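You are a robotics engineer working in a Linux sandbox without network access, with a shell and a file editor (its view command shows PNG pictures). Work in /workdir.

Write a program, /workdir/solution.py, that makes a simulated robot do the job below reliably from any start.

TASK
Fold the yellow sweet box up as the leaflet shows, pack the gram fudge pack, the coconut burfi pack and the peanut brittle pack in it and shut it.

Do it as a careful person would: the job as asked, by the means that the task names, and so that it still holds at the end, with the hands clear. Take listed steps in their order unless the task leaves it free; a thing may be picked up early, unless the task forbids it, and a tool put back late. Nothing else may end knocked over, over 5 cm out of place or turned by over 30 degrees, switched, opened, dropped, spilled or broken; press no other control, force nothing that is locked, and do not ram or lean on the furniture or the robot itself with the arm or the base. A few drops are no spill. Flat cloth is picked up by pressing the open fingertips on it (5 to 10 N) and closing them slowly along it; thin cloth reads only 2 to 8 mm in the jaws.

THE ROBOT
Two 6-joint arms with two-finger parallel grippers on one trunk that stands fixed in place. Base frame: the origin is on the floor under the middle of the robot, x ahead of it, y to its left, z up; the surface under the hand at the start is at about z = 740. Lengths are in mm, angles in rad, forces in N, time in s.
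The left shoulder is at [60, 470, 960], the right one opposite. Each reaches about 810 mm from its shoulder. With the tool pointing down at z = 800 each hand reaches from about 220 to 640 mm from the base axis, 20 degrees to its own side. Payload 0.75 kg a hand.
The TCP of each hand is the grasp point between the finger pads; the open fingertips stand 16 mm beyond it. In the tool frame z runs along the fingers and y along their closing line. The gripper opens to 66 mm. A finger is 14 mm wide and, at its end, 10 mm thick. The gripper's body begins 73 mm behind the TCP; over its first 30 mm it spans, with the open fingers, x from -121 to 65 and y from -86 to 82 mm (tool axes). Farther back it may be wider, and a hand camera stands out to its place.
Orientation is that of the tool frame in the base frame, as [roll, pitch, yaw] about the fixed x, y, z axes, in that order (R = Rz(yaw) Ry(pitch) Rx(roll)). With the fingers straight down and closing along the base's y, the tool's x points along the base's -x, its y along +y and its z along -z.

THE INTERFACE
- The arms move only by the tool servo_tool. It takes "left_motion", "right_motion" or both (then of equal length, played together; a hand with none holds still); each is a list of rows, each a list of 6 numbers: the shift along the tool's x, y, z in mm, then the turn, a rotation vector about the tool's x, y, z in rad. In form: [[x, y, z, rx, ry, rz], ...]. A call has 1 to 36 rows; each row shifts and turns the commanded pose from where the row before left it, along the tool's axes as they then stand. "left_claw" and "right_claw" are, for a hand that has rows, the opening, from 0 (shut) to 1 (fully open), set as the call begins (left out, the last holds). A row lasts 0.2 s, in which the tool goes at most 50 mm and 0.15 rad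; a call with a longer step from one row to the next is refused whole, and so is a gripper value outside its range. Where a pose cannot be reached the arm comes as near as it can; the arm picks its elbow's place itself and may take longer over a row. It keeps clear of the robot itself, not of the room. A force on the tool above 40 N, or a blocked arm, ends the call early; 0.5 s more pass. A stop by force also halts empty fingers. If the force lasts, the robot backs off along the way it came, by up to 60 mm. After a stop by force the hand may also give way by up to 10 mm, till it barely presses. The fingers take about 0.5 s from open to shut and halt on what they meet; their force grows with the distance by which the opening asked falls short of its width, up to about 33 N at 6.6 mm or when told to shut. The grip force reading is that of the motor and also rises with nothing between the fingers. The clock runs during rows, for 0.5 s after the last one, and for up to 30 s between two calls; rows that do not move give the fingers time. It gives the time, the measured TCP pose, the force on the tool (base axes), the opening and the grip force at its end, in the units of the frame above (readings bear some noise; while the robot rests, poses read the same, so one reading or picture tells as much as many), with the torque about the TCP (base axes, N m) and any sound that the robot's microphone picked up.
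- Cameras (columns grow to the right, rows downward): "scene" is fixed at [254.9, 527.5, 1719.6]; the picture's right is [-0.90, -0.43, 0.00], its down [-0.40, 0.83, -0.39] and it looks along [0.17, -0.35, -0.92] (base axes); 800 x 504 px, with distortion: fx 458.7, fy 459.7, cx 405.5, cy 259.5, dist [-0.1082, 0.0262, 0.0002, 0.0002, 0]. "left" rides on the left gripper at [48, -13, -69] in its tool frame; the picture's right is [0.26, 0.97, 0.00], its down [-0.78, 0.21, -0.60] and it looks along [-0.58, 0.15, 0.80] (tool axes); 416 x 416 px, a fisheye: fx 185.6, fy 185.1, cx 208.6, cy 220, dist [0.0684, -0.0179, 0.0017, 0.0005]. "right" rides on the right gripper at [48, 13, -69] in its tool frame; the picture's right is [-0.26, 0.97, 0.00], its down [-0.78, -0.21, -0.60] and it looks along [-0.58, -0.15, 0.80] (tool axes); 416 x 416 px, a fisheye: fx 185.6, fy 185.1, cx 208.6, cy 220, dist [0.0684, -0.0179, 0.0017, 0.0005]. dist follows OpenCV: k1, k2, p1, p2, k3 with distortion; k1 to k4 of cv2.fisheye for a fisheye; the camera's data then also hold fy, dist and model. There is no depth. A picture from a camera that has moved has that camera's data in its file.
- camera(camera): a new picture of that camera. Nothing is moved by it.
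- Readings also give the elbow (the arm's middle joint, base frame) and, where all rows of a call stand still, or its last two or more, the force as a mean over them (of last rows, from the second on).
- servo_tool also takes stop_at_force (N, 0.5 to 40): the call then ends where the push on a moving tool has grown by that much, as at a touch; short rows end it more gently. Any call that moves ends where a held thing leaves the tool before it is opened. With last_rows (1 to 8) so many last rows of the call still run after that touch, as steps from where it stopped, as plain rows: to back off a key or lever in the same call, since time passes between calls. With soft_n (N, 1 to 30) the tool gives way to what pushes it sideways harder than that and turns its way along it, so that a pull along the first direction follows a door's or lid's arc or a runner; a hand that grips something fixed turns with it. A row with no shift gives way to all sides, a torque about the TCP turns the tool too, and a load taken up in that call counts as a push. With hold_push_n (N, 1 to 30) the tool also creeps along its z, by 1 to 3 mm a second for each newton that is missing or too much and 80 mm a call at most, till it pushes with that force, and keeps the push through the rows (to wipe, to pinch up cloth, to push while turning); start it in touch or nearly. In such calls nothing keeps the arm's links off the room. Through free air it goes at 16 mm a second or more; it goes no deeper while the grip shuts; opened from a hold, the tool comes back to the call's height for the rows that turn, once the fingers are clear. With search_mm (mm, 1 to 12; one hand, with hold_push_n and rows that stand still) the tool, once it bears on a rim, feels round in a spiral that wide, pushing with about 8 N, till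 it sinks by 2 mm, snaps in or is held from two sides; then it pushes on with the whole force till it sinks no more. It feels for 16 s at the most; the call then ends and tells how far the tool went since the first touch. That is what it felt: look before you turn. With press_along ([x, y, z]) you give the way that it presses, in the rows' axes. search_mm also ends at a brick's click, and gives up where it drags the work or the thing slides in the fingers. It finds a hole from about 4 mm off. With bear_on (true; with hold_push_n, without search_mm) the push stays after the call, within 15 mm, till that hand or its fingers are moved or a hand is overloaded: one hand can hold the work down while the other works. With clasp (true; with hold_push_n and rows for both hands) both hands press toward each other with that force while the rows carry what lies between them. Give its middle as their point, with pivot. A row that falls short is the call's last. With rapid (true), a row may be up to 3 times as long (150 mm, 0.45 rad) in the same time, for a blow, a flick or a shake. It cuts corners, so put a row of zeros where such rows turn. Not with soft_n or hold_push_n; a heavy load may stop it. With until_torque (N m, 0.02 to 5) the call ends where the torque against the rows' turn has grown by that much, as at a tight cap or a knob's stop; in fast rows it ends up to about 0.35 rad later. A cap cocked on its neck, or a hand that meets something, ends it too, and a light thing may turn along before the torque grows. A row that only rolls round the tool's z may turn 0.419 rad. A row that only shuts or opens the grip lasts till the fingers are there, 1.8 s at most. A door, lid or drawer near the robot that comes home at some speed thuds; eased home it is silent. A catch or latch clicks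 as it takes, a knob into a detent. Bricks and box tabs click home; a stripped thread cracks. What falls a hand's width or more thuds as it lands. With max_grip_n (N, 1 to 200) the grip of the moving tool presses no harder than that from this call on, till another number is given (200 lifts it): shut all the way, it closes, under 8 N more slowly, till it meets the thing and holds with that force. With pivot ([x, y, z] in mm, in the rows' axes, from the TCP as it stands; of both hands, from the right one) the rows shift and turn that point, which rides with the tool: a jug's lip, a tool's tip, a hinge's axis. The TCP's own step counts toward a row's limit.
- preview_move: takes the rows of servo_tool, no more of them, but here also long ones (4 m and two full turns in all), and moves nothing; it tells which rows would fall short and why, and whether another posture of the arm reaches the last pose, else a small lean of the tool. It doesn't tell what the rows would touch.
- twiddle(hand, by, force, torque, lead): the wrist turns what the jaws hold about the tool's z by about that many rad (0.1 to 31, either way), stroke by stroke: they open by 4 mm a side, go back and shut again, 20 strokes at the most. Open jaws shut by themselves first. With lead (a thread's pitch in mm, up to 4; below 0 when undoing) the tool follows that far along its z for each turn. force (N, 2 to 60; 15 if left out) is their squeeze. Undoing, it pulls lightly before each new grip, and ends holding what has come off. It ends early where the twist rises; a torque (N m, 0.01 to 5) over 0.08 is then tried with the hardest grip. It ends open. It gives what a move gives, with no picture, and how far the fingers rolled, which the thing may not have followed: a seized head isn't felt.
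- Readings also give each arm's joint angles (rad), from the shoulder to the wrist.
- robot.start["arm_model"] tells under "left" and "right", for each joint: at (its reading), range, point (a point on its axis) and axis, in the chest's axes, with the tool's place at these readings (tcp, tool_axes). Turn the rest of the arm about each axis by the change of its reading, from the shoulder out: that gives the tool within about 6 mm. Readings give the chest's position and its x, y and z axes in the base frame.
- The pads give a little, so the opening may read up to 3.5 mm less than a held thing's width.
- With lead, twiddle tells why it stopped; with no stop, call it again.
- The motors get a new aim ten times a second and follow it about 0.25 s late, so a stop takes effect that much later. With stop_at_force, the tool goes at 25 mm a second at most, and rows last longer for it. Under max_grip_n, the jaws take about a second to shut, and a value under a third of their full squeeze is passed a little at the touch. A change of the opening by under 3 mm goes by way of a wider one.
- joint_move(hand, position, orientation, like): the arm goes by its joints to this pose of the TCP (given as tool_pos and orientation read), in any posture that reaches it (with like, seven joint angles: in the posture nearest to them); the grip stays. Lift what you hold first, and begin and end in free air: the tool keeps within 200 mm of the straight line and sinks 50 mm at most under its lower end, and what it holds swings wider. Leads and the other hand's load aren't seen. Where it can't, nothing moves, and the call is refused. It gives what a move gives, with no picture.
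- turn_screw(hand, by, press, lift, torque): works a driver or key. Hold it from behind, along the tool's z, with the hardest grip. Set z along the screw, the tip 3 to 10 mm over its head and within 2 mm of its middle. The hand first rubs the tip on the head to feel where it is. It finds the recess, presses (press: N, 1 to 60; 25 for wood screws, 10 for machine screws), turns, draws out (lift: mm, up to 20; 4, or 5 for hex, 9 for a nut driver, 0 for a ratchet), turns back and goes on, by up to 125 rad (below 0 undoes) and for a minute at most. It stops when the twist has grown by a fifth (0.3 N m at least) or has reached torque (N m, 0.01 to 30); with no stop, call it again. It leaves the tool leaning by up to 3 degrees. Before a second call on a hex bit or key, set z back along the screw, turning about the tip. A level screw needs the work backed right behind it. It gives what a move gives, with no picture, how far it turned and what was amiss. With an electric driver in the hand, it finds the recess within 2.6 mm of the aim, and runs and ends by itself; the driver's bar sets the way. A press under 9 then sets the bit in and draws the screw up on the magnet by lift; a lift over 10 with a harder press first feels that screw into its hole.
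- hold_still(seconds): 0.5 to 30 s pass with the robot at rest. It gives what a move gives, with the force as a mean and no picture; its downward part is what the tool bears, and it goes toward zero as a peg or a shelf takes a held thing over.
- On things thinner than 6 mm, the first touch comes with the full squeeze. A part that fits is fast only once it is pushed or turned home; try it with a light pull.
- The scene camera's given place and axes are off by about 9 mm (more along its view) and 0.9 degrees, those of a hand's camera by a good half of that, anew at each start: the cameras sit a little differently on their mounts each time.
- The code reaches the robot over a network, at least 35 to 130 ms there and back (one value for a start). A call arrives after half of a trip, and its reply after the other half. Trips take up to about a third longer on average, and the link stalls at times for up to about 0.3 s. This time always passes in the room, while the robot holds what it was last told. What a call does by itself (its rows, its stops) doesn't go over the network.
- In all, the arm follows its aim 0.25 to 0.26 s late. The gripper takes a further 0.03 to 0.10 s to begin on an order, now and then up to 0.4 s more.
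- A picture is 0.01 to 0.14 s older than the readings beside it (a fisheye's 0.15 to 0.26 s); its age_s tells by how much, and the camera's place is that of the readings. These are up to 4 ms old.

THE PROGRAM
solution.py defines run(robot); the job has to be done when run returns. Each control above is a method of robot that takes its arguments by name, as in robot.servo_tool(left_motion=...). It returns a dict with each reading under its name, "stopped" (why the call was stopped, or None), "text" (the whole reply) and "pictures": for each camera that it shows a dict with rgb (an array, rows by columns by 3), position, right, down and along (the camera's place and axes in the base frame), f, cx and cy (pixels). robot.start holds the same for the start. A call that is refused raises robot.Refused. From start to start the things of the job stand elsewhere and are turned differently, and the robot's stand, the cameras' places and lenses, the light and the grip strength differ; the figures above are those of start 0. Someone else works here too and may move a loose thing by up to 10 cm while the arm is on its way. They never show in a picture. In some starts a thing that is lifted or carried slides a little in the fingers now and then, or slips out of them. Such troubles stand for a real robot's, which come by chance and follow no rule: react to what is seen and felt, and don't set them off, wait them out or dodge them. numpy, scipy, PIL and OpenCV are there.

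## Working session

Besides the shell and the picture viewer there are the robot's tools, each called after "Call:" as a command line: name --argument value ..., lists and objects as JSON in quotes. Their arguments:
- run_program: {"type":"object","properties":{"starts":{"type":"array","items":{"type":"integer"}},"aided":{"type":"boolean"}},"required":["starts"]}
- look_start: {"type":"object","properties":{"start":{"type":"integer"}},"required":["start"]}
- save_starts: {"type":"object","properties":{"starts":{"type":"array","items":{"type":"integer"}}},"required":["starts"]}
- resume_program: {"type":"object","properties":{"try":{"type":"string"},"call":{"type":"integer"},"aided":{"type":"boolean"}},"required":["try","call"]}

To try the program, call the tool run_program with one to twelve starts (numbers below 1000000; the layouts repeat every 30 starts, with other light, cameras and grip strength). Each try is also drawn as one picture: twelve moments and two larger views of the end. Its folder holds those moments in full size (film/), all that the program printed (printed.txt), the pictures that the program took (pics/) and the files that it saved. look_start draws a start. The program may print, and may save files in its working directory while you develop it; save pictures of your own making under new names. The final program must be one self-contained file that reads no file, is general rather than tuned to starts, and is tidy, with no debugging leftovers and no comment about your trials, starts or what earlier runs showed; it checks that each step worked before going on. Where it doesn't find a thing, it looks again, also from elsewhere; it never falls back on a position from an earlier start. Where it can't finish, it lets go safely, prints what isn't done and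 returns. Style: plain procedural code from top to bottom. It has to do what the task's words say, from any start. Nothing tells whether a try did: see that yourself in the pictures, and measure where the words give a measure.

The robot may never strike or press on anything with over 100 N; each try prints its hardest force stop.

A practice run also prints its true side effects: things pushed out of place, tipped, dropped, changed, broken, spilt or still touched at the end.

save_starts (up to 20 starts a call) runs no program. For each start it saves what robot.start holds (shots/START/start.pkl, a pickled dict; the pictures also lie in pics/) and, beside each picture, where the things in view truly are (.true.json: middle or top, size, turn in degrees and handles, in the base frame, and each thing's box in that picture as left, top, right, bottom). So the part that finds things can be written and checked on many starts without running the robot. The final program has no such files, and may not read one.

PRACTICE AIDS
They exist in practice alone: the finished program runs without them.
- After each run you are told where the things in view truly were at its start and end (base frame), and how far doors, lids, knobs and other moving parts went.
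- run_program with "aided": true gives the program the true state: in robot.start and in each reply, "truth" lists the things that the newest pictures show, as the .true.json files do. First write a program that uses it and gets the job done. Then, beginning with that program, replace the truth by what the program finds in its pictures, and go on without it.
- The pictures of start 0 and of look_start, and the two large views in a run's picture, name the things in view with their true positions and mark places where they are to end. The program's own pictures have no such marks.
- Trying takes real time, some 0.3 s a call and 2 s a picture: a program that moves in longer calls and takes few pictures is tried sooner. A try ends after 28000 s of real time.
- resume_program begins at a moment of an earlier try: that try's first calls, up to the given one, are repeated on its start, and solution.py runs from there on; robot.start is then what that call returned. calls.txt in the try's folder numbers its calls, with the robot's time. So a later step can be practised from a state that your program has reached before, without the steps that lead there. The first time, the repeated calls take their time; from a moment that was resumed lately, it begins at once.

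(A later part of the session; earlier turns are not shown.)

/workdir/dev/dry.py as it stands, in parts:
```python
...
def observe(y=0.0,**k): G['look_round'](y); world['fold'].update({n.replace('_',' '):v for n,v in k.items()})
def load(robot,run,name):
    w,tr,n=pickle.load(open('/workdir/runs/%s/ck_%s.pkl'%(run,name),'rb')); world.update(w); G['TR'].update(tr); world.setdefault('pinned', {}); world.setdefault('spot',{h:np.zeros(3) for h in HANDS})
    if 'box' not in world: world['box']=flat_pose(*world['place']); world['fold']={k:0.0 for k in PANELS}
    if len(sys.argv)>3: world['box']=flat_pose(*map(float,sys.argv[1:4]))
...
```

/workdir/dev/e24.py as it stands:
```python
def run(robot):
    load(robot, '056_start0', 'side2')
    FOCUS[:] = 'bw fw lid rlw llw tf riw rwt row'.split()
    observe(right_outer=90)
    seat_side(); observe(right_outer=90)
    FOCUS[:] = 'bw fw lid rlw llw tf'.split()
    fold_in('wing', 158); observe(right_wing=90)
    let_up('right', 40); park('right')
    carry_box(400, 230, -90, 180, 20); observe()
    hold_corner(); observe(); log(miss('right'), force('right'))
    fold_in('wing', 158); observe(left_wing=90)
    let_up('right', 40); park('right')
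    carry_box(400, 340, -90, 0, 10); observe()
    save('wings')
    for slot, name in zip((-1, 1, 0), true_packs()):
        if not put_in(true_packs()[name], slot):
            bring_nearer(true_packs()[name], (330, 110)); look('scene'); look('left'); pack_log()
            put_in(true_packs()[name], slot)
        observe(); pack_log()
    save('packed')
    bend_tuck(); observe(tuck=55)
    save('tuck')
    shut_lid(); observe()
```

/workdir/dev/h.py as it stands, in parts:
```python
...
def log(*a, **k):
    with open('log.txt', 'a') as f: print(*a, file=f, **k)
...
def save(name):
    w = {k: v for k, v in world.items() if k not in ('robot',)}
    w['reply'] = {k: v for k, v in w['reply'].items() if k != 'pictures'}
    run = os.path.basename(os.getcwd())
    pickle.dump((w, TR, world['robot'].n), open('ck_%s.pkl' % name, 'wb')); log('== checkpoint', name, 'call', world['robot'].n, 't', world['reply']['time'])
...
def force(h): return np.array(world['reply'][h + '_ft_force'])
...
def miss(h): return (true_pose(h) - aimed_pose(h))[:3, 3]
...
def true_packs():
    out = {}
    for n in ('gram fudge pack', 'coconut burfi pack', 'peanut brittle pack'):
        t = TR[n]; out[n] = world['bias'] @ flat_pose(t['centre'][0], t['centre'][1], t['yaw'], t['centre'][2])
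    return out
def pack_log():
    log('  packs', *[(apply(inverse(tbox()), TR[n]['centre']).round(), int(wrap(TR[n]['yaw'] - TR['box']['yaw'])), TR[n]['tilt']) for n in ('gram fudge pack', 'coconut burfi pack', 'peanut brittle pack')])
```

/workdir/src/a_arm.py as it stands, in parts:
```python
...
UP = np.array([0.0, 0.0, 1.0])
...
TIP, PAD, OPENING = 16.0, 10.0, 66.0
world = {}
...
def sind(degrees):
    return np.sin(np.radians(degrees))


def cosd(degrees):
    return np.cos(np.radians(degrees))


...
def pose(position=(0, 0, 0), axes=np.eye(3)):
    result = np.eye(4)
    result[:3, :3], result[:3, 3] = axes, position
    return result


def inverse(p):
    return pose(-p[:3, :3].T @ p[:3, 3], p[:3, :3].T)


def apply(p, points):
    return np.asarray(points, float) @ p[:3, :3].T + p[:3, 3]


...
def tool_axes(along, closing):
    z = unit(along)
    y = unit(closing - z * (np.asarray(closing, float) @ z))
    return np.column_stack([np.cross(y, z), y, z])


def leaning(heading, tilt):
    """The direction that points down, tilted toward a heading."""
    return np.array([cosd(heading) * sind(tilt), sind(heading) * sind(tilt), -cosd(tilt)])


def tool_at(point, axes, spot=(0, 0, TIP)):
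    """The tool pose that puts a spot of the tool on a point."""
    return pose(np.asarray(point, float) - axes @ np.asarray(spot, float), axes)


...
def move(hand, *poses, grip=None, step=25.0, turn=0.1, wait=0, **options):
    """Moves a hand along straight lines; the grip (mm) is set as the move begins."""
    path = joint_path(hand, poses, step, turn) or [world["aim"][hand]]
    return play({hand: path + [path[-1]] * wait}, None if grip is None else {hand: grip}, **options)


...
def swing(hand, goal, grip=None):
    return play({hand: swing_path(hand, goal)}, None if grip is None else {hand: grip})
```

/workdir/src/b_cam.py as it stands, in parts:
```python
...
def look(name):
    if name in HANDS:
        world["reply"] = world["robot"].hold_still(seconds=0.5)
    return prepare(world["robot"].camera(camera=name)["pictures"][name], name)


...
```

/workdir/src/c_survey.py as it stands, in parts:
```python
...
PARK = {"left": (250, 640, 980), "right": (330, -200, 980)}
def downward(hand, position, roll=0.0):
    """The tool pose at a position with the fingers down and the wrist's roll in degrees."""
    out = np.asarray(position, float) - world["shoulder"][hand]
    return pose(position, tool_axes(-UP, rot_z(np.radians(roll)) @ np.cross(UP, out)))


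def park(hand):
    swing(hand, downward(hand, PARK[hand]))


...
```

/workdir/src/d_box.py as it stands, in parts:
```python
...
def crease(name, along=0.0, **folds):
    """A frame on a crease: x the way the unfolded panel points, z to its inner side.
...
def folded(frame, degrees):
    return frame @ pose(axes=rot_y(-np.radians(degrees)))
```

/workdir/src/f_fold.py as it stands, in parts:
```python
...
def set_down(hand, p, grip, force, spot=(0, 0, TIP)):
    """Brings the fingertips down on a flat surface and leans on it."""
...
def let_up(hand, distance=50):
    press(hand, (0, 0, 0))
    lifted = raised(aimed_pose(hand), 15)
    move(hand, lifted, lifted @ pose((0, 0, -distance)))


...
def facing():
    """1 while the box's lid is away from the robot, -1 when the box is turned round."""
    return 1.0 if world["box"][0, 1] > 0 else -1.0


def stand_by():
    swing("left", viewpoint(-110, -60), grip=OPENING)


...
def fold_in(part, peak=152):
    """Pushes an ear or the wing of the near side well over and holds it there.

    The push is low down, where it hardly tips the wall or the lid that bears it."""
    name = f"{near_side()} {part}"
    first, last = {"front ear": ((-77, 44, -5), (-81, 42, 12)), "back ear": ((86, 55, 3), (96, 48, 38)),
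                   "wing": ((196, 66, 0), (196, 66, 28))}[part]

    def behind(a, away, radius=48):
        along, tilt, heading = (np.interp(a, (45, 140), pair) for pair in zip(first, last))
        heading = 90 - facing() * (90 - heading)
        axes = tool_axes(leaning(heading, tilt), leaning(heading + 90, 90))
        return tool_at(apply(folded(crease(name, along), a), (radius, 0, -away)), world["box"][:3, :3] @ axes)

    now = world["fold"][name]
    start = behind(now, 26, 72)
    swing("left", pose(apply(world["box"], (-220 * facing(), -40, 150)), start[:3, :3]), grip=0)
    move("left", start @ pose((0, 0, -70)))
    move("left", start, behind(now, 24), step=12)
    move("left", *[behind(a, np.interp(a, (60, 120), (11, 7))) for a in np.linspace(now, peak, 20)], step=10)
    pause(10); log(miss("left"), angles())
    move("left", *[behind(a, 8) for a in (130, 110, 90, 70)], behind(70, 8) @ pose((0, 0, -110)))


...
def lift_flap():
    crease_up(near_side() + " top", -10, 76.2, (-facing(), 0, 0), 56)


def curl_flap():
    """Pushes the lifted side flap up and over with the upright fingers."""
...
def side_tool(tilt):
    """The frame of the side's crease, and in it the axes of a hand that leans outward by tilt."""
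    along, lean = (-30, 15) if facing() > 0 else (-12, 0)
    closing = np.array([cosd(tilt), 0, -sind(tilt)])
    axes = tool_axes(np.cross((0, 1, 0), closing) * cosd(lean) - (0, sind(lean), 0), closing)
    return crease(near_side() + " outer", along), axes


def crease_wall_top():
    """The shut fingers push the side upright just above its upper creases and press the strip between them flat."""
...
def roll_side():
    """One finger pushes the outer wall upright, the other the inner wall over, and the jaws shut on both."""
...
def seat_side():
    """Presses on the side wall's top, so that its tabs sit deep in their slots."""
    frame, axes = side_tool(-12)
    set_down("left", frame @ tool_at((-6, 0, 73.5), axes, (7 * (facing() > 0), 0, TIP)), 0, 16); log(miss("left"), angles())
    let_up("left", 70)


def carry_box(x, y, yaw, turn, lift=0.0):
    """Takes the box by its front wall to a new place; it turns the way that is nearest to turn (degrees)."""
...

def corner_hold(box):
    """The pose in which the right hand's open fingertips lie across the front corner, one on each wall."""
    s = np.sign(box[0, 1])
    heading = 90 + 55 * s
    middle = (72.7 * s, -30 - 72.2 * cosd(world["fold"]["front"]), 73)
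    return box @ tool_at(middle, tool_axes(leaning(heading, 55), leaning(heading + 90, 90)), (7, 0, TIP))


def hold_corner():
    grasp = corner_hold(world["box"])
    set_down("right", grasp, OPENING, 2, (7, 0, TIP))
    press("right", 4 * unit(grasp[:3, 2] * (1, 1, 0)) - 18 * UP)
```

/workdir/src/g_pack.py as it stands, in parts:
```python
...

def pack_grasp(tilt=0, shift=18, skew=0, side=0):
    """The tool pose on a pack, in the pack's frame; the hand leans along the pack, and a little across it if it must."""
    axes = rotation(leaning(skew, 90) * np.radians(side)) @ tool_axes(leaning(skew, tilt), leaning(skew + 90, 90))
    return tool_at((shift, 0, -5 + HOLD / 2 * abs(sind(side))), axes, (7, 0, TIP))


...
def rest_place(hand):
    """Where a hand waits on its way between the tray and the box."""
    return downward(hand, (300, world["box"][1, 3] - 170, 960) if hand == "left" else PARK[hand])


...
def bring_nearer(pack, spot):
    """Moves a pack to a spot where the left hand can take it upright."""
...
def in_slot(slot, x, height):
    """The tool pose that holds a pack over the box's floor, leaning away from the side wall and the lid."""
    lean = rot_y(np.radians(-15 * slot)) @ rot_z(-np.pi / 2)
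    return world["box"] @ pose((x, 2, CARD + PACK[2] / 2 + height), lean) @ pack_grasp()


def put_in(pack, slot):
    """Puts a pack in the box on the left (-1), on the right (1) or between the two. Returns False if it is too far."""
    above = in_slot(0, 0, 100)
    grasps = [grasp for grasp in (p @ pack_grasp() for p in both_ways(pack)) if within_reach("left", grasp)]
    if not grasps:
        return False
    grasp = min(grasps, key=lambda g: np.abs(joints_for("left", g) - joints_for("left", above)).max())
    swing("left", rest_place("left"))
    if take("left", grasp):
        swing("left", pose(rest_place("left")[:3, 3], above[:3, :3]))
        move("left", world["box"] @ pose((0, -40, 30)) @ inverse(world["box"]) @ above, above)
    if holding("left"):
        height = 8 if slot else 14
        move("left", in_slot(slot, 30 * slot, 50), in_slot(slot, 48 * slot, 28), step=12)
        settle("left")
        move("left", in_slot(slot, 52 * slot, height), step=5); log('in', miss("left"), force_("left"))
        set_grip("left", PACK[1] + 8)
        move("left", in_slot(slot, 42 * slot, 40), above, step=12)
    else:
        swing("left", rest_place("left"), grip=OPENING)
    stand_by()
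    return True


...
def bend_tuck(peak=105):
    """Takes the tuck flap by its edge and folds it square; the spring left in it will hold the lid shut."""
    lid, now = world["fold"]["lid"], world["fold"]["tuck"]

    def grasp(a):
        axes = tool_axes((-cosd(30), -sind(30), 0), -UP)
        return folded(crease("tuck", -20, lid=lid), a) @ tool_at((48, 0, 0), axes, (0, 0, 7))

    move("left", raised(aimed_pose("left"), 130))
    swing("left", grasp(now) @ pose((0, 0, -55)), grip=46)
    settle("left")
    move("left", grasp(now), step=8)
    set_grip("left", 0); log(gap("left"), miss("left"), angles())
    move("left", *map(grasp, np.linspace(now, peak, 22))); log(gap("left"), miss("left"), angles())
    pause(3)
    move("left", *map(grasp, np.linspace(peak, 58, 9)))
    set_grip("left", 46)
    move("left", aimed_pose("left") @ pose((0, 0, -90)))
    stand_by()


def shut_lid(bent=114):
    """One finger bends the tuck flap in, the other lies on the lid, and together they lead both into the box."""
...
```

```bash
cd /workdir; python3 - <<'E'
s=open('src/f_fold.py').read()
s=s.replace("side_tool(-12)","side_tool(-5)").replace("tool_at((-6, 0, 73.5)","tool_at((-9, 0, 73.5)")
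open('src/f_fold.py','w').write(s)
s=open('src/g_pack.py').read()
s=s.replace('''        move("left", in_slot(slot, 42 * slot, 40), above, step=12)
    else:
        swing("left", rest_place("left"), grip=OPENING)
    stand_by()
''','''        move("left", in_slot(slot, 42 * slot, 40), above, step=12)
        move("left", aside)
    swing("left", rest_place("left"), grip=OPENING)
''')
s=s.replace('''        swing("left", pose(rest_place("left")[:3, 3], above[:3, :3]))
        move("left", world["box"] @ pose((0, -40, 30)) @ inverse(world["box"]) @ above, above)
''','''        swing("left", aside)
        move("left", above)
''')
s=s.replace('''    above = in_slot(0, 0, 100)
''','''    above = in_slot(0, 0, 100)
    aside = pose(apply(world["box"], (40, -90, 150)), above[:3, :3])
''')
s=s.replace("""    return downward(hand, (300, world["box"][1, 3] - 170, 960) if hand == "left" else PARK[hand])""","""    return downward(hand, apply(world["box"], (150, -130, 220)) if hand == "left" else PARK[hand])""")
open('src/g_pack.py','w').write(s)
E
sed -i 's/carry_box(400, 340, -90, 0, 10)/carry_box(400, 340, -65, 0, 10)/' dev/e24.py
./b dev/e24.py; python3 dev/dry.py | grep -v "carry_box\|hold_corner"
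```

```text
left seat_side:998>set_down:685>swing:329 room 0.83 {'rail/other': 23}
left seat_side:998>set_down:686:284 room 0.77 {'rail/other': 20}
left seat_side:999>let_up:695:284 room 0.80 {'rail/other': 22}
left look_round:754>swing:329 room 0.83 {'rail/other': 27}
left look_round:754>swing:329 room 0.67 {'fish/other': 29}
left look_round:754>swing:329 room 0.67 {'fish/other': 29}
right let_up:695:284 room 0.04 {}
left put_in:1129:284 room 0.74 {'rail/right wing': 11, 'rail/left wing': 9}
left put_in:1131:284 room 0.67 {'rail/left wing': 9}
left put_in:1132>set_grip:288:284 room 0.67 {'rail/left wing': 10}
left put_in:1133:284 room 0.71 {'rail/left wing': 9}
left put_in:1129:284 room 0.34 {'rail/left wing': 11, 'rail/right wing': 9}
left put_in:1131:284 room 0.29 {'rail/right wing': 9}
left put_in:1132>set_grip:288:284 room 0.29 {'rail/right wing': 10}
left put_in:1133:284 room 0.31 {'rail/right wing': 9}
right bring_nearer:1102>take:1069:284 room 0.05 {}
right bring_nearer:1102>take:1070>set_grip:288:284 room 0.05 {}
left put_in:1129:284 room 0.54 {'rail/right wing': 10}
left put_in:1131:284 room 0.49 {'rail/right wing': 10, 'rail/left wing': 9}
left put_in:1132>set_grip:288:284 room 0.49 {'rail/left wing': 9}
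left put_in:1133:284 room 0.52 {'rail/left wing': 9}
TROUBLE the left arm cannot reach where it is needed ['run:1326', 'bend_tuck:1154', 'move:283', 'joint_path:229']
[-0.1  0.1  1.8  0.6  1.2 -1.4] [462. 395. 987.]
[-0.  -0.   1.9  0.5  1.  -1.4] [453. 391. 987.]
[ 0.1 -0.2  2.1  0.5  0.7 -1.5] [441. 385. 984.]
[ 0.2 -0.3  2.4  0.4  0.3 -1.5] [430. 380. 977.]
[ 0.3 -0.3  2.5 -2.4  0.1  1.3] [420. 375. 967.]
[ 0.4 -0.2  2.7 -2.7  0.6  1.5] [414. 372. 955.]
[ 0.5  0.1  2.8 -2.7  1.1  1.5] [410. 370. 942.]
[ 0.5  0.4  2.7 -2.7  1.7  1.5] [409. 370. 928.]
[ 0.5  0.5  2.7 -2.7  1.8  1.5] [410. 371. 923.]
```

```bash
cd /workdir; python3 - <<'E'
s=open('src/g_pack.py').read()
s=s.replace('''        axes = tool_axes((-cosd(30), -sind(30), 0), -UP)
        return folded(crease("tuck", -20, lid=lid), a) @ tool_at((48, 0, 0), axes, (0, 0, 7))
''','''        return folded(crease("tuck"), a) @ tool_at((48, 0, 0), tool_axes((-1, 0, 0), -UP), (0, 0, 7))
''').replace('''    lid, now = world["fold"]["lid"], world["fold"]["tuck"]
''','''    now = world["fold"]["tuck"]
''').replace("def pack_grasp(tilt=0, shift=18,","def pack_grasp(tilt=0, shift=22,")
open('src/g_pack.py','w').write(s)
E
./b dev/e24.py; python3 dev/dry.py | grep -v "carry_box\|hold_corner\|seat_\|other"
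```

```text
right let_up:695:284 room 0.04 {}
right bring_nearer:1102>take:1069:284 room 0.05 {}
right bring_nearer:1102>take:1070>set_grip:288:284 room 0.05 {}
left bend_tuck:1153:284 room 0.46 {'rail/front': 7}
left bend_tuck:1155:284 room 0.46 {'rail/front': 7}
left shut_lid:1185:284 room 0.73 {'rail/tuck': 4}
left shut_lid:1185:284 room 0.65 {'rail/tuck': 3}
left shut_lid:1185:284 room 0.57 {'rail/tuck': 2}
left shut_lid:1185:284 room 0.50 {'rail/tuck': 8}
left shut_lid:1187:284 room 0.45 {'rail/tuck': 8}
left shut_lid:1188:284 room 0.64 {'rail/tuck': 11}
left shut_lid:1191>let_up:695:284 room 0.69 {'rail/tuck': 3}
left shut_lid:1192>stand_by:748>swing:329 room 0.73 {'finger/tuck': 7}
dry ok
```

Call:
resume_program --try "056_start0" --call 569 --aided true

```text
start 0: the program ran to its end; ended at 1123 s after 97 calls; force stops 0; side effects: sweet box front is still touched; sweet box left dust is still touched; sweet box right inner is still touched; picture: runs/058_start0/film.png
truly, at the start (base frame, mm): yellow sweet box middle [347.0, 310.0, 741.0], turned -107.0 degrees; gram fudge pack middle [419.0, -28.0, 753.0], turned -109.0 degrees; yellow sweet box inside top [351.0, 309.0, 742.0], turned -107.0 degrees; coconut burfi pack middle [489.0, -54.0, 753.0], turned -114.0 degrees; peanut brittle pack middle [559.0, -81.0, 753.0], turned -110.0 degrees; yellow sweet box back wall middle [440.0, 282.0, 741.0], turned to -0.0 degrees (shut 90.0, open 0.0); yellow sweet box front wall middle [254.0, 338.0, 741.0], turned to 0.0 degrees (shut 90.0, open 0.0); yellow sweet box left outer wall middle [385.0, 438.0, 741.0], turned to -0.0 degrees (shut 90.0, open 0.0); yellow sweet box left back ear middle [474.0, 399.0, 741.0], turned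 to 0.0 degrees (shut 90.0, open 0.0); yellow sweet box left front ear middle [290.0, 454.0, 741.0], turned to -0.0 degrees (shut 90.0, open 0.0); yellow sweet box left wall top middle [397.0, 476.0, 741.0], turned to 0.0 degrees (shut 90.0, open 0.0); yellow sweet box right outer wall middle [309.0, 182.0, 741.0], turned to 0.0 degrees (shut 90.0, open 0.0); yellow sweet box right back ear middle [404.0, 166.0, 741.0], turned to 0.0 degrees (shut 90.0, open 0.0); yellow sweet box right front ear middle [220.0, 221.0, 741.0], turned to -0.0 degrees (shut 90.0, open 0.0); yellow sweet box left inner wall middle [408.0, 512.0, 741.0], turned to 0.0 degrees (shut 90.0, open 0.0); yellow sweet box lid middle [532.0, 255.0, 741.0], turned to -0.0 degrees (shut 90.0, open 0.0)
truly, at the end (base frame, mm): yellow sweet box middle [420.0, 230.0, 773.0], turned -90.0 degrees; gram fudge pack middle [419.0, -28.0, 753.0], turned -109.0 degrees; yellow sweet box inside top [423.0, 230.0, 776.0], turned -90.0 degrees; coconut burfi pack middle [489.0, -54.0, 753.0], turned -114.0 degrees; peanut brittle pack middle [559.0, -81.0, 753.0], turned -110.0 degrees; yellow sweet box right front ear middle [369.0, 136.0, 785.0], turned to 89.5 degrees (shut 90.0, open 0.0); yellow sweet box right outer wall middle [400.0, 133.0, 804.0], turned to 89.7 degrees (shut 90.0, open 0.0); yellow sweet box right inner wall middle [400.0, 139.0, 805.0], turned to 98.4 degrees (shut 90.0, open 0.0); yellow sweet box right wall top middle [381.0, 135.0, 835.0], turned to 81.0 degrees (shut 90.0, open 0.0); yellow sweet box left lid wing middle [404.0, 318.0, 927.0], turned to 88.5 degrees (shut 90.0, open 0.0); yellow sweet box left wall top middle [383.0, 324.0, 835.0], turned to 95.1 degrees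 (shut 90.0, open 0.0); yellow sweet box front wall middle [347.0, 230.0, 770.0], turned to 84.8 degrees (shut 90.0, open 0.0); yellow sweet box left outer wall middle [401.0, 327.0, 804.0], turned to 89.6 degrees (shut 90.0, open 0.0); yellow sweet box left inner wall middle [402.0, 321.0, 804.0], turned to 84.3 degrees (shut 90.0, open 0.0); yellow sweet box lid middle [431.0, 230.0, 929.0], turned to -22.0 degrees (shut 90.0, open 0.0); yellow sweet box right lid wing middle [403.0, 143.0, 927.0], turned to 91.4 degrees (shut 90.0, open 0.0)
truly, parts that move: yellow sweet box back wall turns from 90 (shut) to 0 (open) degrees: -0 at the start, -0 to 86.5 on the way, 86.4 at the end; yellow sweet box front wall turns from 90 (shut) to 0 (open) degrees: 0 at the start, 0 to 86.4 on the way, 84.8 at the end; yellow sweet box left outer wall turns from 90 (shut) to 0 (open) degrees: -0 at the start, -0 to 89.6 on the way, 89.6 at the end; yellow sweet box left back ear turns from 90 (shut) to 0 (open) degrees: 0 at the start, 0 to 89.5 on the way, 89.5 at the end; yellow sweet box left front ear turns from 90 (shut) to 0 (open) degrees: -0 at the start, -0 to 89.5 on the way, 89.5 at the end; yellow sweet box left wall top turns from 90 (shut) to 0 (open) degrees: 0 at the start, 0 to 95.6 on the way, 95.1 at the end; yellow sweet box right outer wall turns from 90 (shut) to 0 (open) degrees: 0 at the start, 0 to 90.4 on the way, 89.7 at the end; yellow sweet box right back ear turns from 90 (shut) to 0 (open) degrees: 0 at the start, 0 to 90.9 on the way, 89.5 at the end
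```

```bash
cd /workdir; ./lastlog 180
```

```text
## /workdir/runs/058_start0
resume diff [-0.4  0.5 -0.3] [0.  0.1 0.2]
obs1 bw=86.5 fw=86.3 llw=-9.1 riw=99.5 row=89.7 rwt=79.8 tab X -90.4 Z -0.98 | box [365, 211, 742] yaw 65 tilt 0
[-2.4 -1.4 -0.8] bw=86.5 fw=86.3 llw=-9.1? riw=99.3 row=90.4 rwt=80.1 tab X -90.5 Z -1.09 | box [365, 210, 741] yaw 65 tilt 0
obs2 bw=86.5 fw=86.2 llw=-9.1 riw=98.7 row=89.7 rwt=80.7 tab X -90.5 Z -1.07 | box [365, 210, 742] yaw 65 tilt 0
[ 0.2 -1.3  1.4] bw=86.5 fw=85.9 llw=-9.1? lid=-4.8 rlw=150.9 | box [364, 210, 743] yaw 65 tilt 1
obs3 bw=86.5 fw=85.8 llw=-9.1 lid=-3.2 rlw=89.9 | box [364, 209, 742] yaw 65 tilt 0
2.1 [-1.2 -0.1  2. ] bw=86.5 fw=85.8 llw=-9.1? lid=-3.0 rlw=89.8? | box [363, 209, 741] yaw 65 tilt 0
2.1 [0.2 1.5 1.7] bw=86.5 fw=85.8 llw=-9.1? lid=-3.0 rlw=89.8? | box [401, 231, 741] yaw -90 tilt 0
obs4 bw=86.5 fw=85.8 llw=-9.2 lid=-2.9 rlw=89.8 | box [402, 229, 741] yaw -90 tilt 0
obs5 bw=86.5 fw=85.8 llw=-9.2 lid=-2.9 rlw=89.7 | box [403, 230, 743] yaw -90 tilt 1
[ 8.8 -5.6 -0.7] [-0.6 -0.2 19.9]
[ 3.1 -0.3 -1.5] bw=86.5? fw=85.1 llw=171.9 lid=-8.4 rlw=89.7? | box [408, 225, 751] yaw -93 tilt 9
obs6 bw=86.4 fw=84.8 llw=88.7 lid=-22.0 rlw=126.0 | box [420, 230, 773] yaw -90 tilt 32
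```

```bash
cd /workdir; grep -n "seat_side\|hold_corner" runs/058_start0/trace.txt | sed 's/  */ /g; s/\[ /[/g; s/bw=.*riw/riw/' | cut -c1-170
```

```text
4:578 l seat_side>set_down>swing 13 tip [81.7 -14.8 139.8] miss [-2. -2.8 0.7] F [-0.7 -12. -0.8] g 0.0 riw=99.5 row=89.7 rwt=79.8 tab X -90.4 Z -0.98 | box [365, 211, 74
5:579 l seat_side>set_down>move 3 tip [87.3 -14. 79.4] miss [-0.7 -2. -0.9] F [0.3 -2.3 3.9] g 0.0 riw=99.5 row=89.7 rwt=79.8 tab X -90.4 Z -0.98 | box [365, 211, 742] ya
6:580 l seat_side>set_down>settle>move 1 tip [88.8 -13. 78.3] miss [0.7 -1. -2. ] F [-1. -10.3 -3.3] g 0.0 riw=99.5 row=89.7 rwt=79.8 tab X -90.4 Z -0.98 | box [365, 211,
7:581 l seat_side>set_down>settle>move 1 tip [88.5 -12.7 81.4] miss [0.5 -0.6 1.1] F [-2.1 -8.9 -4.2] g 0.0 riw=99.5 row=89.7 rwt=79.8 tab X -90.4 Z -0.98 | box [365, 211
8:582 l seat_side>set_down>settle>move 1 tip [87. -9.6 80.1] miss [-1. 2.3 -0.2] F [0.7 7.5 0.6] g 0.0 riw=99.5 row=89.7 rwt=79.8 tab X -90.4 Z -0.98 | box [365, 211, 742
9:583 l seat_side>set_down>move 2 tip [86.6 -11.1 75.2] miss [-1.4 0.9 0.9] F [-1.2 -1.1 6.2] g 0.0 riw=99.5 row=89.7 rwt=79.8 tab X -90.4 Z -0.98 | box [365, 211, 741] y
10:584 l seat_side>set_down>press 6 tip [86.5 -10. 73.5] miss [-2.3 1.6 -0.8] F [1.2 -9.2 16.6] g 0.0 riw=99.3 row=90.4 rwt=80.1 tab X -90.5 Z -1.09 | box [365, 210, 741]
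11:585 l seat_side>let_up>press 6 tip [87.4 -9.3 76.6] miss [-1.5 2.1 2.3] F [1.6 -1.9 -6.8] g 0.0 riw=98.7 row=89.7 rwt=80.7 tab X -90.5 Z -1.07 | box [365, 210, 741] ya
12:586 l seat_side>let_up>move 4 tip [83.2 -8.2 158.2] miss [0.3 3.4 -0.9] F [-0.1 -0.7 -6. ] g 0.0 riw=98.7? row=89.7? rwt=80.7 tab X -90.5 Z -1.07 | box [365, 210, 741]
45:635 r hold_corner>set_down>swing 14 tip [104.9 -56. 125.7] miss [1.9 0.5 3.3] F [8.8 -3.1 5.2] g 66.0 bw=86.5? fw=85.8 llw=-9.2 lid=-2.9? rlw=89.8 | box [402, 229, 741
46:636 r hold_corner>set_down>move 3 tip [73. -33.1 90. ] miss [3.6 -0.1 5.3] F [9.6 -3.7 6.1] g 66.0 bw=86.5 fw=85.8 llw=-9.2 lid=-2.9 rlw=89.8 | box [402, 229, 741] yaw
47:637 r hold_corner>set_down>settle>move 1 tip [68.2 -32.7 85.1] miss [-1.2 0.3 0.4] F [10.6 -2.9 6.4] g 66.0 bw=86.5 fw=85.8 llw=-9.2 lid=-2.9 rlw=89.8 | box [402, 229,
48:638 r hold_corner>set_down>settle>move 1 tip [67. -33.5 86.4] miss [-2.3 -0.5 1.6] F [1.9 -0.1 -1. ] g 66.0 bw=86.5 fw=85.8 llw=-9.2 lid=-2.9 rlw=89.8 | box [402, 229,
49:639 r hold_corner>set_down>settle>move 1 tip [66.8 -33.3 87.2] miss [-2.6 -0.3 2.4] F [-9.8 2.9 -6.9] g 66.0 bw=86.5 fw=85.8 llw=-9.2 lid=-2.9 rlw=89.8 | box [402, 229
50:640 r hold_corner>set_down>move 2 tip [67.6 -32.7 81. ] miss [-1.8 0.3 2.2] F [8.6 -4. 8.2] g 66.0 bw=86.5 fw=85.8 llw=-9.2 lid=-2.9 rlw=89.8 | box [402, 229, 741] yaw
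51:641 r hold_corner>set_down>press 2 tip [68.2 -31.5 81. ] miss [-1.3 1.4 2.2] F [-2.8 0.3 4.8] g 66.0 bw=86.5 fw=85.8 llw=-9.2 lid=-2.9 rlw=89.8 | box [402, 229, 741] y
52:642 r hold_corner>press 6 tip [75.3 -25.4 78.2] miss [4.6 8.3 -0.5] F [-0.2 -0.3 19.5] g 66.0 bw=86.5 fw=85.8 llw=-9.2 lid=-2.9 rlw=89.7 | box [403, 230, 742] yaw -90 
```

```bash
cd /workdir; python3 - <<'E'
s=open('src/f_fold.py').read()
a=s.index('def corner_hold(box):')
s=s[:a]+'''def corner_hold(box):
    """The pose in which the right hand's open fingers lie across the front corner, one on each wall."""
    s = np.sign(box[0, 1])
    heading = 90 + 45 * s
    middle = (64.3 * s, -34 - 72.2 * cosd(world["fold"]["front"]), 73)
    return box @ tool_at(middle, tool_axes(leaning(heading, 72), leaning(heading + 90, 90)), (7, 0, TIP - 12))


def hold_corner():
    set_down("right", corner_hold(world["box"]), OPENING, 17, (7, 0, TIP - 12))
'''
s=s.replace("(7 * (facing() > 0), 0, TIP)), 0, 16)","(7 * (facing() > 0), 0, TIP)), 0, 24)").replace("tool_at((-9, 0, 73.5)","tool_at((-7, 0, 73.5)")
open('src/f_fold.py','w').write(s)
E
cat > dev/e25.py <<'E'
def run(robot):
    load(robot, '052_start0', 'side'); observe(left_outer=90)
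    FOCUS[:] = 'bw fw lid rlw llw tf liw lwt low'.split()
    seat_side(); observe(left_outer=90)
    FOCUS[:] = 'bw fw lid rlw llw tf'.split()
    fold_in('wing', 152); observe(left_wing=90)
    let_up('right', 40); park('right')
    carry_box(365, 235, 55, -180, 20); observe()
    save('turned')
    hold_corner(); observe(); log(miss('right'), force('right'))
    FOCUS[:] = 'bw fw rbe rfe riw rwt row'.split()
    fold_in('back ear'); observe(right_back_ear=88)
    fold_in('front ear'); observe(right_front_ear=88)
    lift_flap(); observe(right_inner=32, right_outer=3, right_top=3)
    curl_flap(); observe(right_outer=45, right_inner=37, right_top=5)
    crease_wall_top(); observe(right_outer=52, right_top=38, right_inner=37)
    save('top2')
    roll_side(); observe(right_outer=90, right_top=80, right_inner=99)
    seat_side(); observe(right_outer=90)
    FOCUS[:] = 'bw fw lid rlw llw tf'.split()
    fold_in('wing', 152); observe(right_wing=90)
    let_up('right', 40); park('right')
    carry_box(400, 340, -65, 180, 20); observe()
    save('wings')
    for slot, name in zip((-1, 1, 0), true_packs()):
        if not put_in(true_packs()[name], slot):
            bring_nearer(true_packs()[name], (330, 110)); look('scene'); look('left'); pack_log()
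            put_in(true_packs()[name], slot)
        observe(); pack_log()
    save('packed')
    bend_tuck(); observe(tuck=55)
    save('tuck')
    shut_lid(); observe()
E
./b dev/e25.py; python3 dev/dry.py | grep -v "carry_box\|roll_side\|shut_lid\|curl_flap\|crease_wall_top.*/right\|lift_flap.*/right"
```

```text
left seat_side:998>set_down:686:284 room 0.41 {'d405/tuck': 5}
left seat_side:998>set_down:688:284 room 0.39 {'d405/tuck': 5, 'd405/lid': 5}
left seat_side:999>let_up:695:284 room 0.44 {'d405/tuck': 6}
left fold_in:881:284 room 0.19 {'d405/right wing': 12}
left fold_in:882:284 room 0.23 {'d405/right wing': 4, 'rail/right front ear': 11, 'rail/right wing': 6}
left fold_in:884:284 room 0.24 {'rail/right front ear': 10}
left fold_in:882:284 room 0.19 {'rail/right wing': 5, 'rail/right front ear': 5}
left fold_in:884:284 room 0.37 {'rail/right front ear': 8}
TROUBLE the left arm cannot reach where it is needed ['run:1323', 'fold_in:884', 'move:283', 'joint_path:229']
[ 0.2  0.7  1.5  0.6  1.9 -2.6] [372. 305. 884.]
[ 0.1  0.8  1.4  0.7  1.9 -2.6] [397. 315. 885.]
[ 0.1  0.7  1.4  0.7  1.9 -2.5] [408. 328. 886.]
[-0.   0.7  1.5  0.7  1.9 -2.5] [414. 344. 885.]
[-0.1  0.7  1.4  0.7  1.9 -2.5] [430. 368. 894.]
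[-0.1  0.8  1.2  0.7  2.  -2.4] [457. 398. 912.]
[-0.2  0.9  1.   0.7  2.2 -2.4] [484. 427. 930.]
[-0.2  0.9  1.   0.7  2.2 -2.4] [484. 427. 930.]
```

```bash
cd /workdir; python3 - <<'E'
s=open('src/f_fold.py').read()
s=s.replace('''    heading = 90 + 45 * s
    middle = (64.3 * s, -34 - 72.2''','''    heading = 90 + 52 * s
    middle = (68 * s, -31 - 72.2''')
s=s.replace('"wing": ((196, 66, 0), (196, 66, 28))','"wing": ((196, 60, 0), (196, 62, 28))')
s=s.replace("along, lean = (-30, 15) if","along, lean = (-32, 19) if")
open('src/f_fold.py','w').write(s)
E
sed -i 's/carry_box(365, 235, 55/carry_box(365, 235, 65/' dev/e25.py
./b dev/e25.py; python3 dev/dry.py | grep -v "carry_box\|roll_side\|shut_lid\|curl_flap\|crease_wall_top.*/right\|lift_flap.*/right"
```

```text
right hold_corner:1034>set_down:686:284 room 0.03 {}
right hold_corner:1034>set_down:688:284 room 0.02 {}
left fold_in:881:284 room 0.15 {'d405/right wing': 12}
left fold_in:882:284 room 0.19 {'d405/right wing': 4, 'rail/right front ear': 11, 'rail/right wing': 6}
left fold_in:884:284 room 0.33 {'rail/right front ear': 10}
left fold_in:882:284 room 0.30 {'rail/right wing': 5, 'rail/right front ear': 5}
left fold_in:884:284 room 0.46 {'rail/right front ear': 8}
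right bring_nearer:1100>take:1067:284 room 0.05 {}
right bring_nearer:1100>take:1068>set_grip:288:284 room 0.05 {}
left bend_tuck:1151:284 room 0.45 {'rail/front': 7}
left bend_tuck:1153:284 room 0.45 {'rail/front': 7}
dry ok
```

```bash
cd /workdir; sed -i 's/carry_box(365, 235, 65/carry_box(360, 215, 65/' dev/e25.py
./b dev/e25.py; python3 dev/dry.py | grep "hold_corner\|TROUBLE\|dry ok"
```

```text
dry ok
```

Call:
resume_program --try "052_start0" --call 396 --aided true

```text
start 0: the program ran to its end; ended at 1423 s after 436 calls; force stops 0; side effects: none; picture: runs/059_start0/film.png
truly, at the start (base frame, mm): yellow sweet box middle [347.0, 310.0, 741.0], turned -107.0 degrees; gram fudge pack middle [419.0, -28.0, 753.0], turned -109.0 degrees; yellow sweet box inside top [351.0, 309.0, 742.0], turned -107.0 degrees; coconut burfi pack middle [489.0, -54.0, 753.0], turned -114.0 degrees; peanut brittle pack middle [559.0, -81.0, 753.0], turned -110.0 degrees; yellow sweet box back wall middle [440.0, 282.0, 741.0], turned to -0.0 degrees (shut 90.0, open 0.0); yellow sweet box front wall middle [254.0, 338.0, 741.0], turned to 0.0 degrees (shut 90.0, open 0.0); yellow sweet box left outer wall middle [385.0, 438.0, 741.0], turned to -0.0 degrees (shut 90.0, open 0.0); yellow sweet box left back ear middle [474.0, 399.0, 741.0], turned to 0.0 degrees (shut 90.0, open 0.0); yellow sweet box left front ear middle [290.0, 454.0, 741.0], turned to -0.0 degrees (shut 90.0, open 0.0); yellow sweet box left wall top middle [397.0, 476.0, 741.0], turned to 0.0 degrees (shut 90.0, open 0.0); yellow sweet box right outer wall middle [309.0, 182.0, 741.0], turned to 0.0 degrees (shut 90.0, open 0.0); yellow sweet box right back ear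 middle [404.0, 166.0, 741.0], turned to 0.0 degrees (shut 90.0, open 0.0); yellow sweet box right front ear middle [220.0, 221.0, 741.0], turned to -0.0 degrees (shut 90.0, open 0.0); yellow sweet box left inner wall middle [408.0, 512.0, 741.0], turned to 0.0 degrees (shut 90.0, open 0.0); yellow sweet box lid middle [532.0, 255.0, 741.0], turned to -0.0 degrees (shut 90.0, open 0.0)
truly, at the end (base frame, mm): yellow sweet box left wall top middle [390.0, 446.0, 814.0], turned to 94.8 degrees (shut 90.0, open 0.0); yellow sweet box left front ear middle [357.0, 430.0, 778.0], turned to 89.5 degrees (shut 90.0, open 0.0); yellow sweet box left outer wall middle [389.0, 449.0, 778.0], turned to 89.7 degrees (shut 90.0, open 0.0); yellow sweet box lid middle [431.0, 361.0, 813.0], turned to 89.8 degrees (shut 90.0, open 0.0); yellow sweet box tuck flap middle [377.0, 336.0, 780.0], turned to 89.5 degrees (shut 90.0, open 0.0); yellow sweet box front wall middle [372.0, 333.0, 777.0], turned to 85.4 degrees (shut 90.0, open 0.0); yellow sweet box back wall middle [485.0, 387.0, 778.0], turned to 90.5 degrees (shut 90.0, open 0.0); yellow sweet box right front ear middle [426.0, 272.0, 778.0], turned to 124.7 degrees (shut 90.0, open 0.0); yellow sweet box right lid wing middle [471.0, 274.0, 787.0], turned to 72.4 degrees (shut 90.0, open 0.0); yellow sweet box right back ear middle [506.0, 282.0, 776.0], turned to 69.9 degrees (shut 90.0, open 0.0); yellow sweet box right outer wall middle [487.0, 240.0, 741.0], turned to 0.0 degrees (shut 90.0, open 0.0); small steel tray middle [489.0, -54.0, 744.0], turned -111.0 degrees; yellow sweet box right wall top middle [504.0, 205.0, 741.0], turned to 0.9 degrees (shut 90.0, open 0.0); yellow sweet box right inner wall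 middle [517.0, 177.0, 764.0], turned to 38.6 degrees (shut 90.0, open 0.0)
truly, parts that move: yellow sweet box back wall turns from 90 (shut) to 0 (open) degrees: -0 at the start, -0 to 91.1 on the way, 90.5 at the end; yellow sweet box front wall turns from 90 (shut) to 0 (open) degrees: 0 at the start, 0 to 91.1 on the way, 85.4 at the end; yellow sweet box left outer wall turns from 90 (shut) to 0 (open) degrees: -0 at the start, -0 to 90.2 on the way, 89.7 at the end; yellow sweet box left back ear turns from 90 (shut) to 0 (open) degrees: 0 at the start, 0 to 89.9 on the way, 89.5 at the end; yellow sweet box left front ear turns from 90 (shut) to 0 (open) degrees: -0 at the start, -0 to 89.9 on the way, 89.5 at the end; yellow sweet box left wall top turns from 90 (shut) to 0 (open) degrees: 0 at the start, 0 to 95.7 on the way, 94.8 at the end; yellow sweet box right outer wall turns from 90 (shut) to 0 (open) degrees: 0 at the start, -1.7 to 7.7 on the way, 0 at the end; yellow sweet box right back ear turns from 90 (shut) to 0 (open) degrees: 0 at the start, -40.3 to 145.6 on the way, 69.9 at the end
```

```bash
cd /workdir; ./lastlog 170
```

```text
## /workdir/runs/059_start0
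resume diff [-0.5  0.3 -0.3] [-0.1  0.1  0. ]
obs1 bw=87? fw=90 lbe=90? lfe=90? liw=98 llw=-9 low=90 lwt=82 rbe=-37 rfe=-18 | box [460, 315, 741] yaw -91 tilt 0
[-3.1  0.7 -0.7] bw=86.6 fw=89.7 liw=85.3 llw=-8.8 low=89.7? lwt=95.0 tab X -91.6 Z -2.53 | box [458, 315, 741] yaw -90 tilt 0
obs2 bw=86.6? fw=89.7 liw=85.2 llw=-8.8 low=89.6 lwt=94.2 tab X -90.4 Z -2.42 | box [458, 315, 741] yaw -90 tilt 0
[ 0.1 -0.8 -3.3] bw=90.6 fw=89.7? llw=155.5 lid=-4.8 | box [458, 315, 746] yaw -90 tilt 3
obs3 bw=90.6? fw=89.6 llw=92.6 lid=-4.0 | box [458, 315, 741] yaw -90 tilt 0
2.0 [-0.5  0.4 -1.6] bw=90.6 fw=89.8 llw=92.5 lid=-3.1 | box [458, 317, 741] yaw -90 tilt 0
2.0 [ 0.6 -0.1  0.2] bw=90.6 fw=89.8 llw=92.5 lid=-3.1 | box [361, 213, 743] yaw 65 tilt 1
obs4 bw=90.6 fw=89.8 llw=92.4 lid=-3.1 | box [361, 213, 741] yaw 65 tilt 0
== checkpoint turned call 455 t 749.8
obs5 bw=90.6 fw=89.8 llw=92.4 lid=-3.1 | box [359, 212, 746] yaw 65 tilt 3
[-2.6 -3.9  3.4] [ 4.   7.2 31.2]
[ 2.8 -2.1  3.2] bw=90.5 fw=89.6 rbe=145.6 rfe=-19.4 tab X -249.0 Z -1.13 | box [358, 210, 744] yaw 66 tilt 2
obs6 bw=90.5 fw=89.5 rbe=86.6 rfe=-15.6 tab X -249.0 Z -2.19 | box [357, 210, 744] yaw 66 tilt 1
[ 0.1 -1.5  0.9] bw=90.5 fw=85.3 rbe=86.7 rfe=164.0 tab X -249.0 Z -2.19 | box [358, 208, 744] yaw 66 tilt 2
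obs7 bw=89.8 fw=85.4 rbe=69.9 rfe=97.9 tab X -249.0 Z -2.19 | box [358, 208, 744] yaw 66 tilt 2
[ -3.6 -19.9  -0.6] bw=89.8? fw=85.4 rbe=70.1 rfe=97.8 riw=51.7 row=7.6 rwt=13.6 tab X -195.9 Z 81.28 | box [358, 204, 741] yaw 65 tilt 0
obs8 bw=89.5 fw=85.4 rbe=70.2 rfe=97.8 riw=25.9? tab X -241.5 Z 31.47 | box [358, 204, 741] yaw 65 tilt 0
[ 1.8 -1.7 -1.7] bw=87.8 fw=85.4 rbe=70.8 rfe=97.8 riw=25.9? tab X -241.4 Z 31.72 | box [358, 204, 741] yaw 65 tilt 0
obs9 bw=87.8 fw=85.4 rbe=70.8 rfe=97.8 riw=39.4? tab X -233.1 Z 44.72 | box [358, 204, 742] yaw 65 tilt 0
[0.7 2.3 1.3] bw=87.8? fw=85.4 rbe=70.8 rfe=97.7 riw=39.4? tab X -233.2 Z 44.48 | box [358, 204, 742] yaw 65 tilt 0
25 [ -8.9 -12.2  -3.3] [ 9.5 -4.3 -3.3] bw=87.8? fw=85.4 rbe=70.8 rfe=97.7 riw=39.4? tab X -233.2 Z 44.48 | box [358, 204, 742] yaw 65 tilt 0
45 [-12.3 -10.8  -7.5] [-5.2  3.9  3.3] bw=87.8 fw=85.4 rbe=70.8 rfe=97.7 riw=39.4? tab X -233.2 Z 44.48 | box [358, 204, 742] yaw 65 tilt 0
70 [-14.8  -9.4 -10.1] [ 3.5 -0.4  2.6] bw=87.8 fw=85.4 rbe=70.8 rfe=97.7 riw=39.4? tab X -233.2 Z 44.48 | box [358, 204, 742] yaw 65 tilt 0
[-15.3  -9.4 -10.8] bw=87.8 fw=85.4 rbe=70.8 rfe=97.7 riw=39.4? tab X -233.2 Z 44.48 | box [358, 204, 742] yaw 65 tilt 1
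obs10 bw=87.8 fw=85.4 rbe=70.8 rfe=97.7 riw=39.4? tab X -233.2 Z 44.48 | box [358, 204, 742] yaw 65 tilt 1
== checkpoint top2 call 555 t 951.3
68 [ 1.8 -0.6  1.1] bw=87.8 fw=85.4 rbe=70.8 rfe=97.7 riw=39.3? tab X -233.1 Z 44.73 | box [358, 204, 742] yaw 65 tilt 1
190 37.4 [ 1.1 -5.1  7.7] 36.7 bw=87.8? fw=85.4 rbe=70.8 rfe=97.9 riw=39.3? tab X -231.8 Z 46.49 | box [358, 204, 742] yaw 65 tilt 0
202 36.3 [-0.4 -5.9  2.9] 36.7 bw=87.8? fw=85.4 rbe=70.8 rfe=97.8 riw=39.3? tab X -231.8 Z 46.49 | box [358, 204, 742] yaw 65 tilt 0
214 34.2 [-0.  -5.9  2.2] 33.8 bw=87.8? fw=85.4 rbe=70.8 rfe=97.8 riw=39.3? tab X -231.8 Z 46.49 | box [358, 204, 742] yaw 65 tilt 0
226 30.8 [ 0.4 -6.2  1.3] 31.0 bw=87.8? fw=85.4 rbe=70.8 rfe=97.8 riw=39.3? tab X -231.8 Z 46.49 | box [358, 204, 742] yaw 65 tilt 0
238 26.3 [ 0.7 -6.5  0.6] 26.0 bw=87.8 fw=85.4 rbe=70.8 rfe=97.8 riw=39.3? tab X -231.8 Z 46.49 | box [358, 204, 742] yaw 65 tilt 0
250 20.4 [-0.9 -5.8 -0.5] 19.9 bw=87.8 fw=85.4 rbe=70.8 rfe=97.8 riw=39.3? tab X -231.8 Z 46.49 | box [358, 204, 742] yaw 65 tilt 0
[ 2.  -1.6 -1.2] 2.8 bw=87.8? fw=85.6 rbe=70.8 rfe=89.7 riw=39.4 tab X -231.8 Z 46.58 | box [358, 204, 742] yaw 65 tilt 1
[-1.  -0.5 -3.4] [0.3 1.  9.3] 2.8 bw=87.8? fw=87.1 rbe=70.8 rfe=89.8 riw=39.3 tab X -231.8 Z 46.49 | box [357, 203, 741] yaw 66 tilt 0
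[-2.8  0.6 -4.7] [ 1.2 -2.  14.6] 2.9 bw=87.8? fw=90.0 rbe=70.8 rfe=90.0 riw=39.3 tab X -231.8 Z 46.49 | box [357, 203, 741] yaw 66 tilt 0
[-4.4  1.2 -8.9] [ 4.  -2.  12.1] 3.3 bw=87.8? fw=91.1 rbe=70.8 rfe=89.9 riw=39.3 tab X -231.8 Z 46.49 | box [357, 203, 741] yaw 66 tilt 0
[-4.8  1.4 -7.6] [ 3.8 -1.2 13.1] 3.5 bw=87.8? fw=91.1 rbe=70.8 rfe=90.1 riw=39.3 tab X -231.8 Z 46.49 | box [357, 203, 741] yaw 66 tilt 0
obs11 bw=87.8 fw=90.5 rbe=70.8 rfe=89.9 riw=39.3? tab X -231.8 Z 46.49 | box [359, 203, 742] yaw 64 tilt 1
[-12.6  -0.2 -17.1] bw=87.8 fw=90.5 rbe=70.8 rfe=91.1 riw=39.3? tab X -231.8 Z 46.49 | box [359, 203, 742] yaw 64 tilt 0
obs12 bw=87.8 fw=90.5 rbe=70.8 rfe=88.5 riw=39.3? tab X -231.8 Z 46.49 | box [359, 202, 742] yaw 64 tilt 0
[ 0.3 -1.5  2.5] bw=91.0 fw=90.2 llw=92.1 lid=-5.7 rlw=154.5 | box [358, 202, 743] yaw 65 tilt 1
obs13 bw=91.0 fw=90.0 llw=92.1 lid=-3.6 rlw=92.2 | box [358, 202, 742] yaw 65 tilt 0
1.9 [ 2.   1.5 -1.1] bw=91.0 fw=89.4 llw=92.1 lid=-3.2 rlw=92.1 | box [359, 201, 741] yaw 65 tilt 0
1.9 [ 0.5 -0.5  2.4] bw=91.0 fw=90.4 llw=92.1 lid=-3.0 rlw=92.1 | box [400, 341, 741] yaw -65 tilt 0
obs14 bw=91.0 fw=90.8 llw=92.0 lid=-2.9 rlw=92.0 | box [400, 341, 741] yaw -65 tilt 0
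== checkpoint wings call 645 t 1113.6
bring left 18 0 0 0
take left [ 2.6 -3.8  4.7] 41.0
set [2.  1.1 3.6] 41.0
  packs (array([ 179., -160.,    9.]), 37, 0) (array([396., -86.,  13.]), -49, 0) (array([450., -34.,  13.]), -45, 0)
take left [1.  0.9 0.5] 41.2
in [-0.2 -0.4  0.4] [ 1.7 -1.9  3. ]
obs15 bw=91.0 fw=90.8 llw=91.7 lid=-2.7 rlw=91.9 | box [397, 346, 741] yaw -66 tilt 0
  packs (array([-52.,   0.,  11.]), 89, 0) (array([403., -79.,  13.]), -48, 0) (array([456., -26.,  13.]), -44, 0)
bring right 18 0 0 0
take right [-3.1  1.2 -0.2] 41.0
set [ 0.1  0.1 -1.5] 41.0
  packs (array([-52.,   0.,  11.]), 89, 0) (array([ 190., -158.,    9.]), -49, 0) (array([456., -26.,  13.]), -44, 0)
take left [-0.2 -0.1  0.2] 41.1
in [-1.1 -0.  -1.9] [-5.3  2.4  3.8]
obs16 bw=91.0 fw=90.8 llw=91.7 lid=-2.7 rlw=76.5 | box [398, 345, 741] yaw -66 tilt 0
  packs (array([-52.,   0.,  11.]), 90, 0) (array([52.,  1., 11.]), -89, 0) (array([455., -26.,  13.]), -44, 0)
bring right 18 0 0 0
take right [-0.2 -0.2 -0.5] 41.0
set [-0.7 -1.9 -2.1] 41.0
  packs (array([-52.,   0.,  11.]), 90, 0) (array([52.,  1., 11.]), -89, 0) (array([ 190., -159.,    9.]), -49, 0)
take left [-0.2  1.2 -0.5] 41.3
in [ 0.8  0.3 -0.5] [ 1.5 -0.1  3.6]
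obs17 bw=91.0 fw=90.8 llw=91.7 lid=-2.7 rlw=76.5 | box [398, 345, 741] yaw -66 tilt 0
  packs (array([-60.,   1.,  11.]), 85, 0) (array([62.,  3., 11.]), -82, 0) (array([ 0.,  1., 11.]), -91, 0)
== checkpoint packed call 781 t 1323.7
1.6 [ 2.4 -0.5  0.7] bw=90.9 fw=90.8 llw=91.7 lid=-3.3 rlw=76.5 | box [398, 345, 741] yaw -66 tilt 0
1.5 [ 2.8 -3.6 -0.2] bw=90.9 fw=90.8 llw=91.7 lid=13.4 rlw=76.5 tf=86.7 | box [437, 361, 744] yaw -65 tilt 2
obs18 bw=91.0 fw=90.8 llw=91.7 lid=3.1 rlw=76.5 tf=44.1 | box [432, 361, 741] yaw -64 tilt 0
== checkpoint tuck call 802 t 1367.3
[-1.3  0.7 -0.8] bw=91.0 fw=90.8 llw=91.7 lid=3.9 rlw=76.5 tf=115.0 | box [432, 361, 741] yaw -64 tilt 0
4 41 41.7 [-1.6  0.2  0.9] bw=90.4 fw=90.8 llw=91.7 lid=4.8 rlw=76.5 tf=112.2 | box [432, 361, 741] yaw -64 tilt 0
13 41 41.5 [-1.6  0.2  2.3] bw=90.4 fw=90.8 llw=91.7 lid=13.0 rlw=76.5 tf=110.9 | box [432, 361, 741] yaw -64 tilt 0
21 42 41.5 [0.5 1.  2.1] bw=90.8 fw=90.8 llw=91.7 lid=19.8 rlw=76.5 tf=112.9 | box [432, 361, 741] yaw -64 tilt 0
30 43 41.8 [1.4 1.2 3.7] bw=91.1 fw=90.8 llw=91.7 lid=26.9 rlw=76.5 tf=113.8 | box [432, 361, 741] yaw -64 tilt 0
38 45 45.0 [0.3 0.6 3.7] bw=91.1 fw=90.8 llw=91.7 lid=35.1 rlw=76.5 tf=112.7 | box [432, 361, 741] yaw -64 tilt 0
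47 47 47.1 [-0.6  0.3  2.7] bw=91.1 fw=90.8 llw=91.7 lid=44.3 rlw=76.5 tf=112.5 | box [432, 361, 741] yaw -64 tilt 0
55 50 49.4 [-0.9 -1.  -2.3] bw=91.1 fw=90.8 llw=91.7 lid=56.3 rlw=76.5 tf=113.6 | box [432, 361, 741] yaw -64 tilt 0
64 52 52.1 [-1.2 -0.6 -2. ] bw=91.1 fw=90.8 llw=91.7 lid=65.1 rlw=76.5 tf=112.6 | box [432, 362, 741] yaw -64 tilt 0
72 54 56.7 [-0.2 -0.4  1.4] bw=91.0 fw=90.2 llw=91.7 lid=70.3 rlw=75.4 tf=110.9 | box [433, 362, 741] yaw -64 tilt 0
[ 0.5  2.3 -0.9] bw=91.1 fw=85.1 llw=91.7 lid=79.7 rlw=71.1 tf=96.9 | box [430, 361, 741] yaw -65 tilt 0
[0.9 1.5 2.6] bw=90.8 fw=85.2 llw=91.7 lid=89.6 rlw=66.3 tf=89.8 | box [430, 361, 741] yaw -65 tilt 0
[0.8 1.3 2.6] bw=90.7 fw=85.3 llw=91.7 lid=89.7 rlw=72.0 tf=89.7 | box [430, 361, 741] yaw -65 tilt 0
obs19 bw=90.5 fw=85.4 llw=91.7 lid=89.8 rlw=72.4 tf=89.5 | box [430, 361, 741] yaw -65 tilt 0
```

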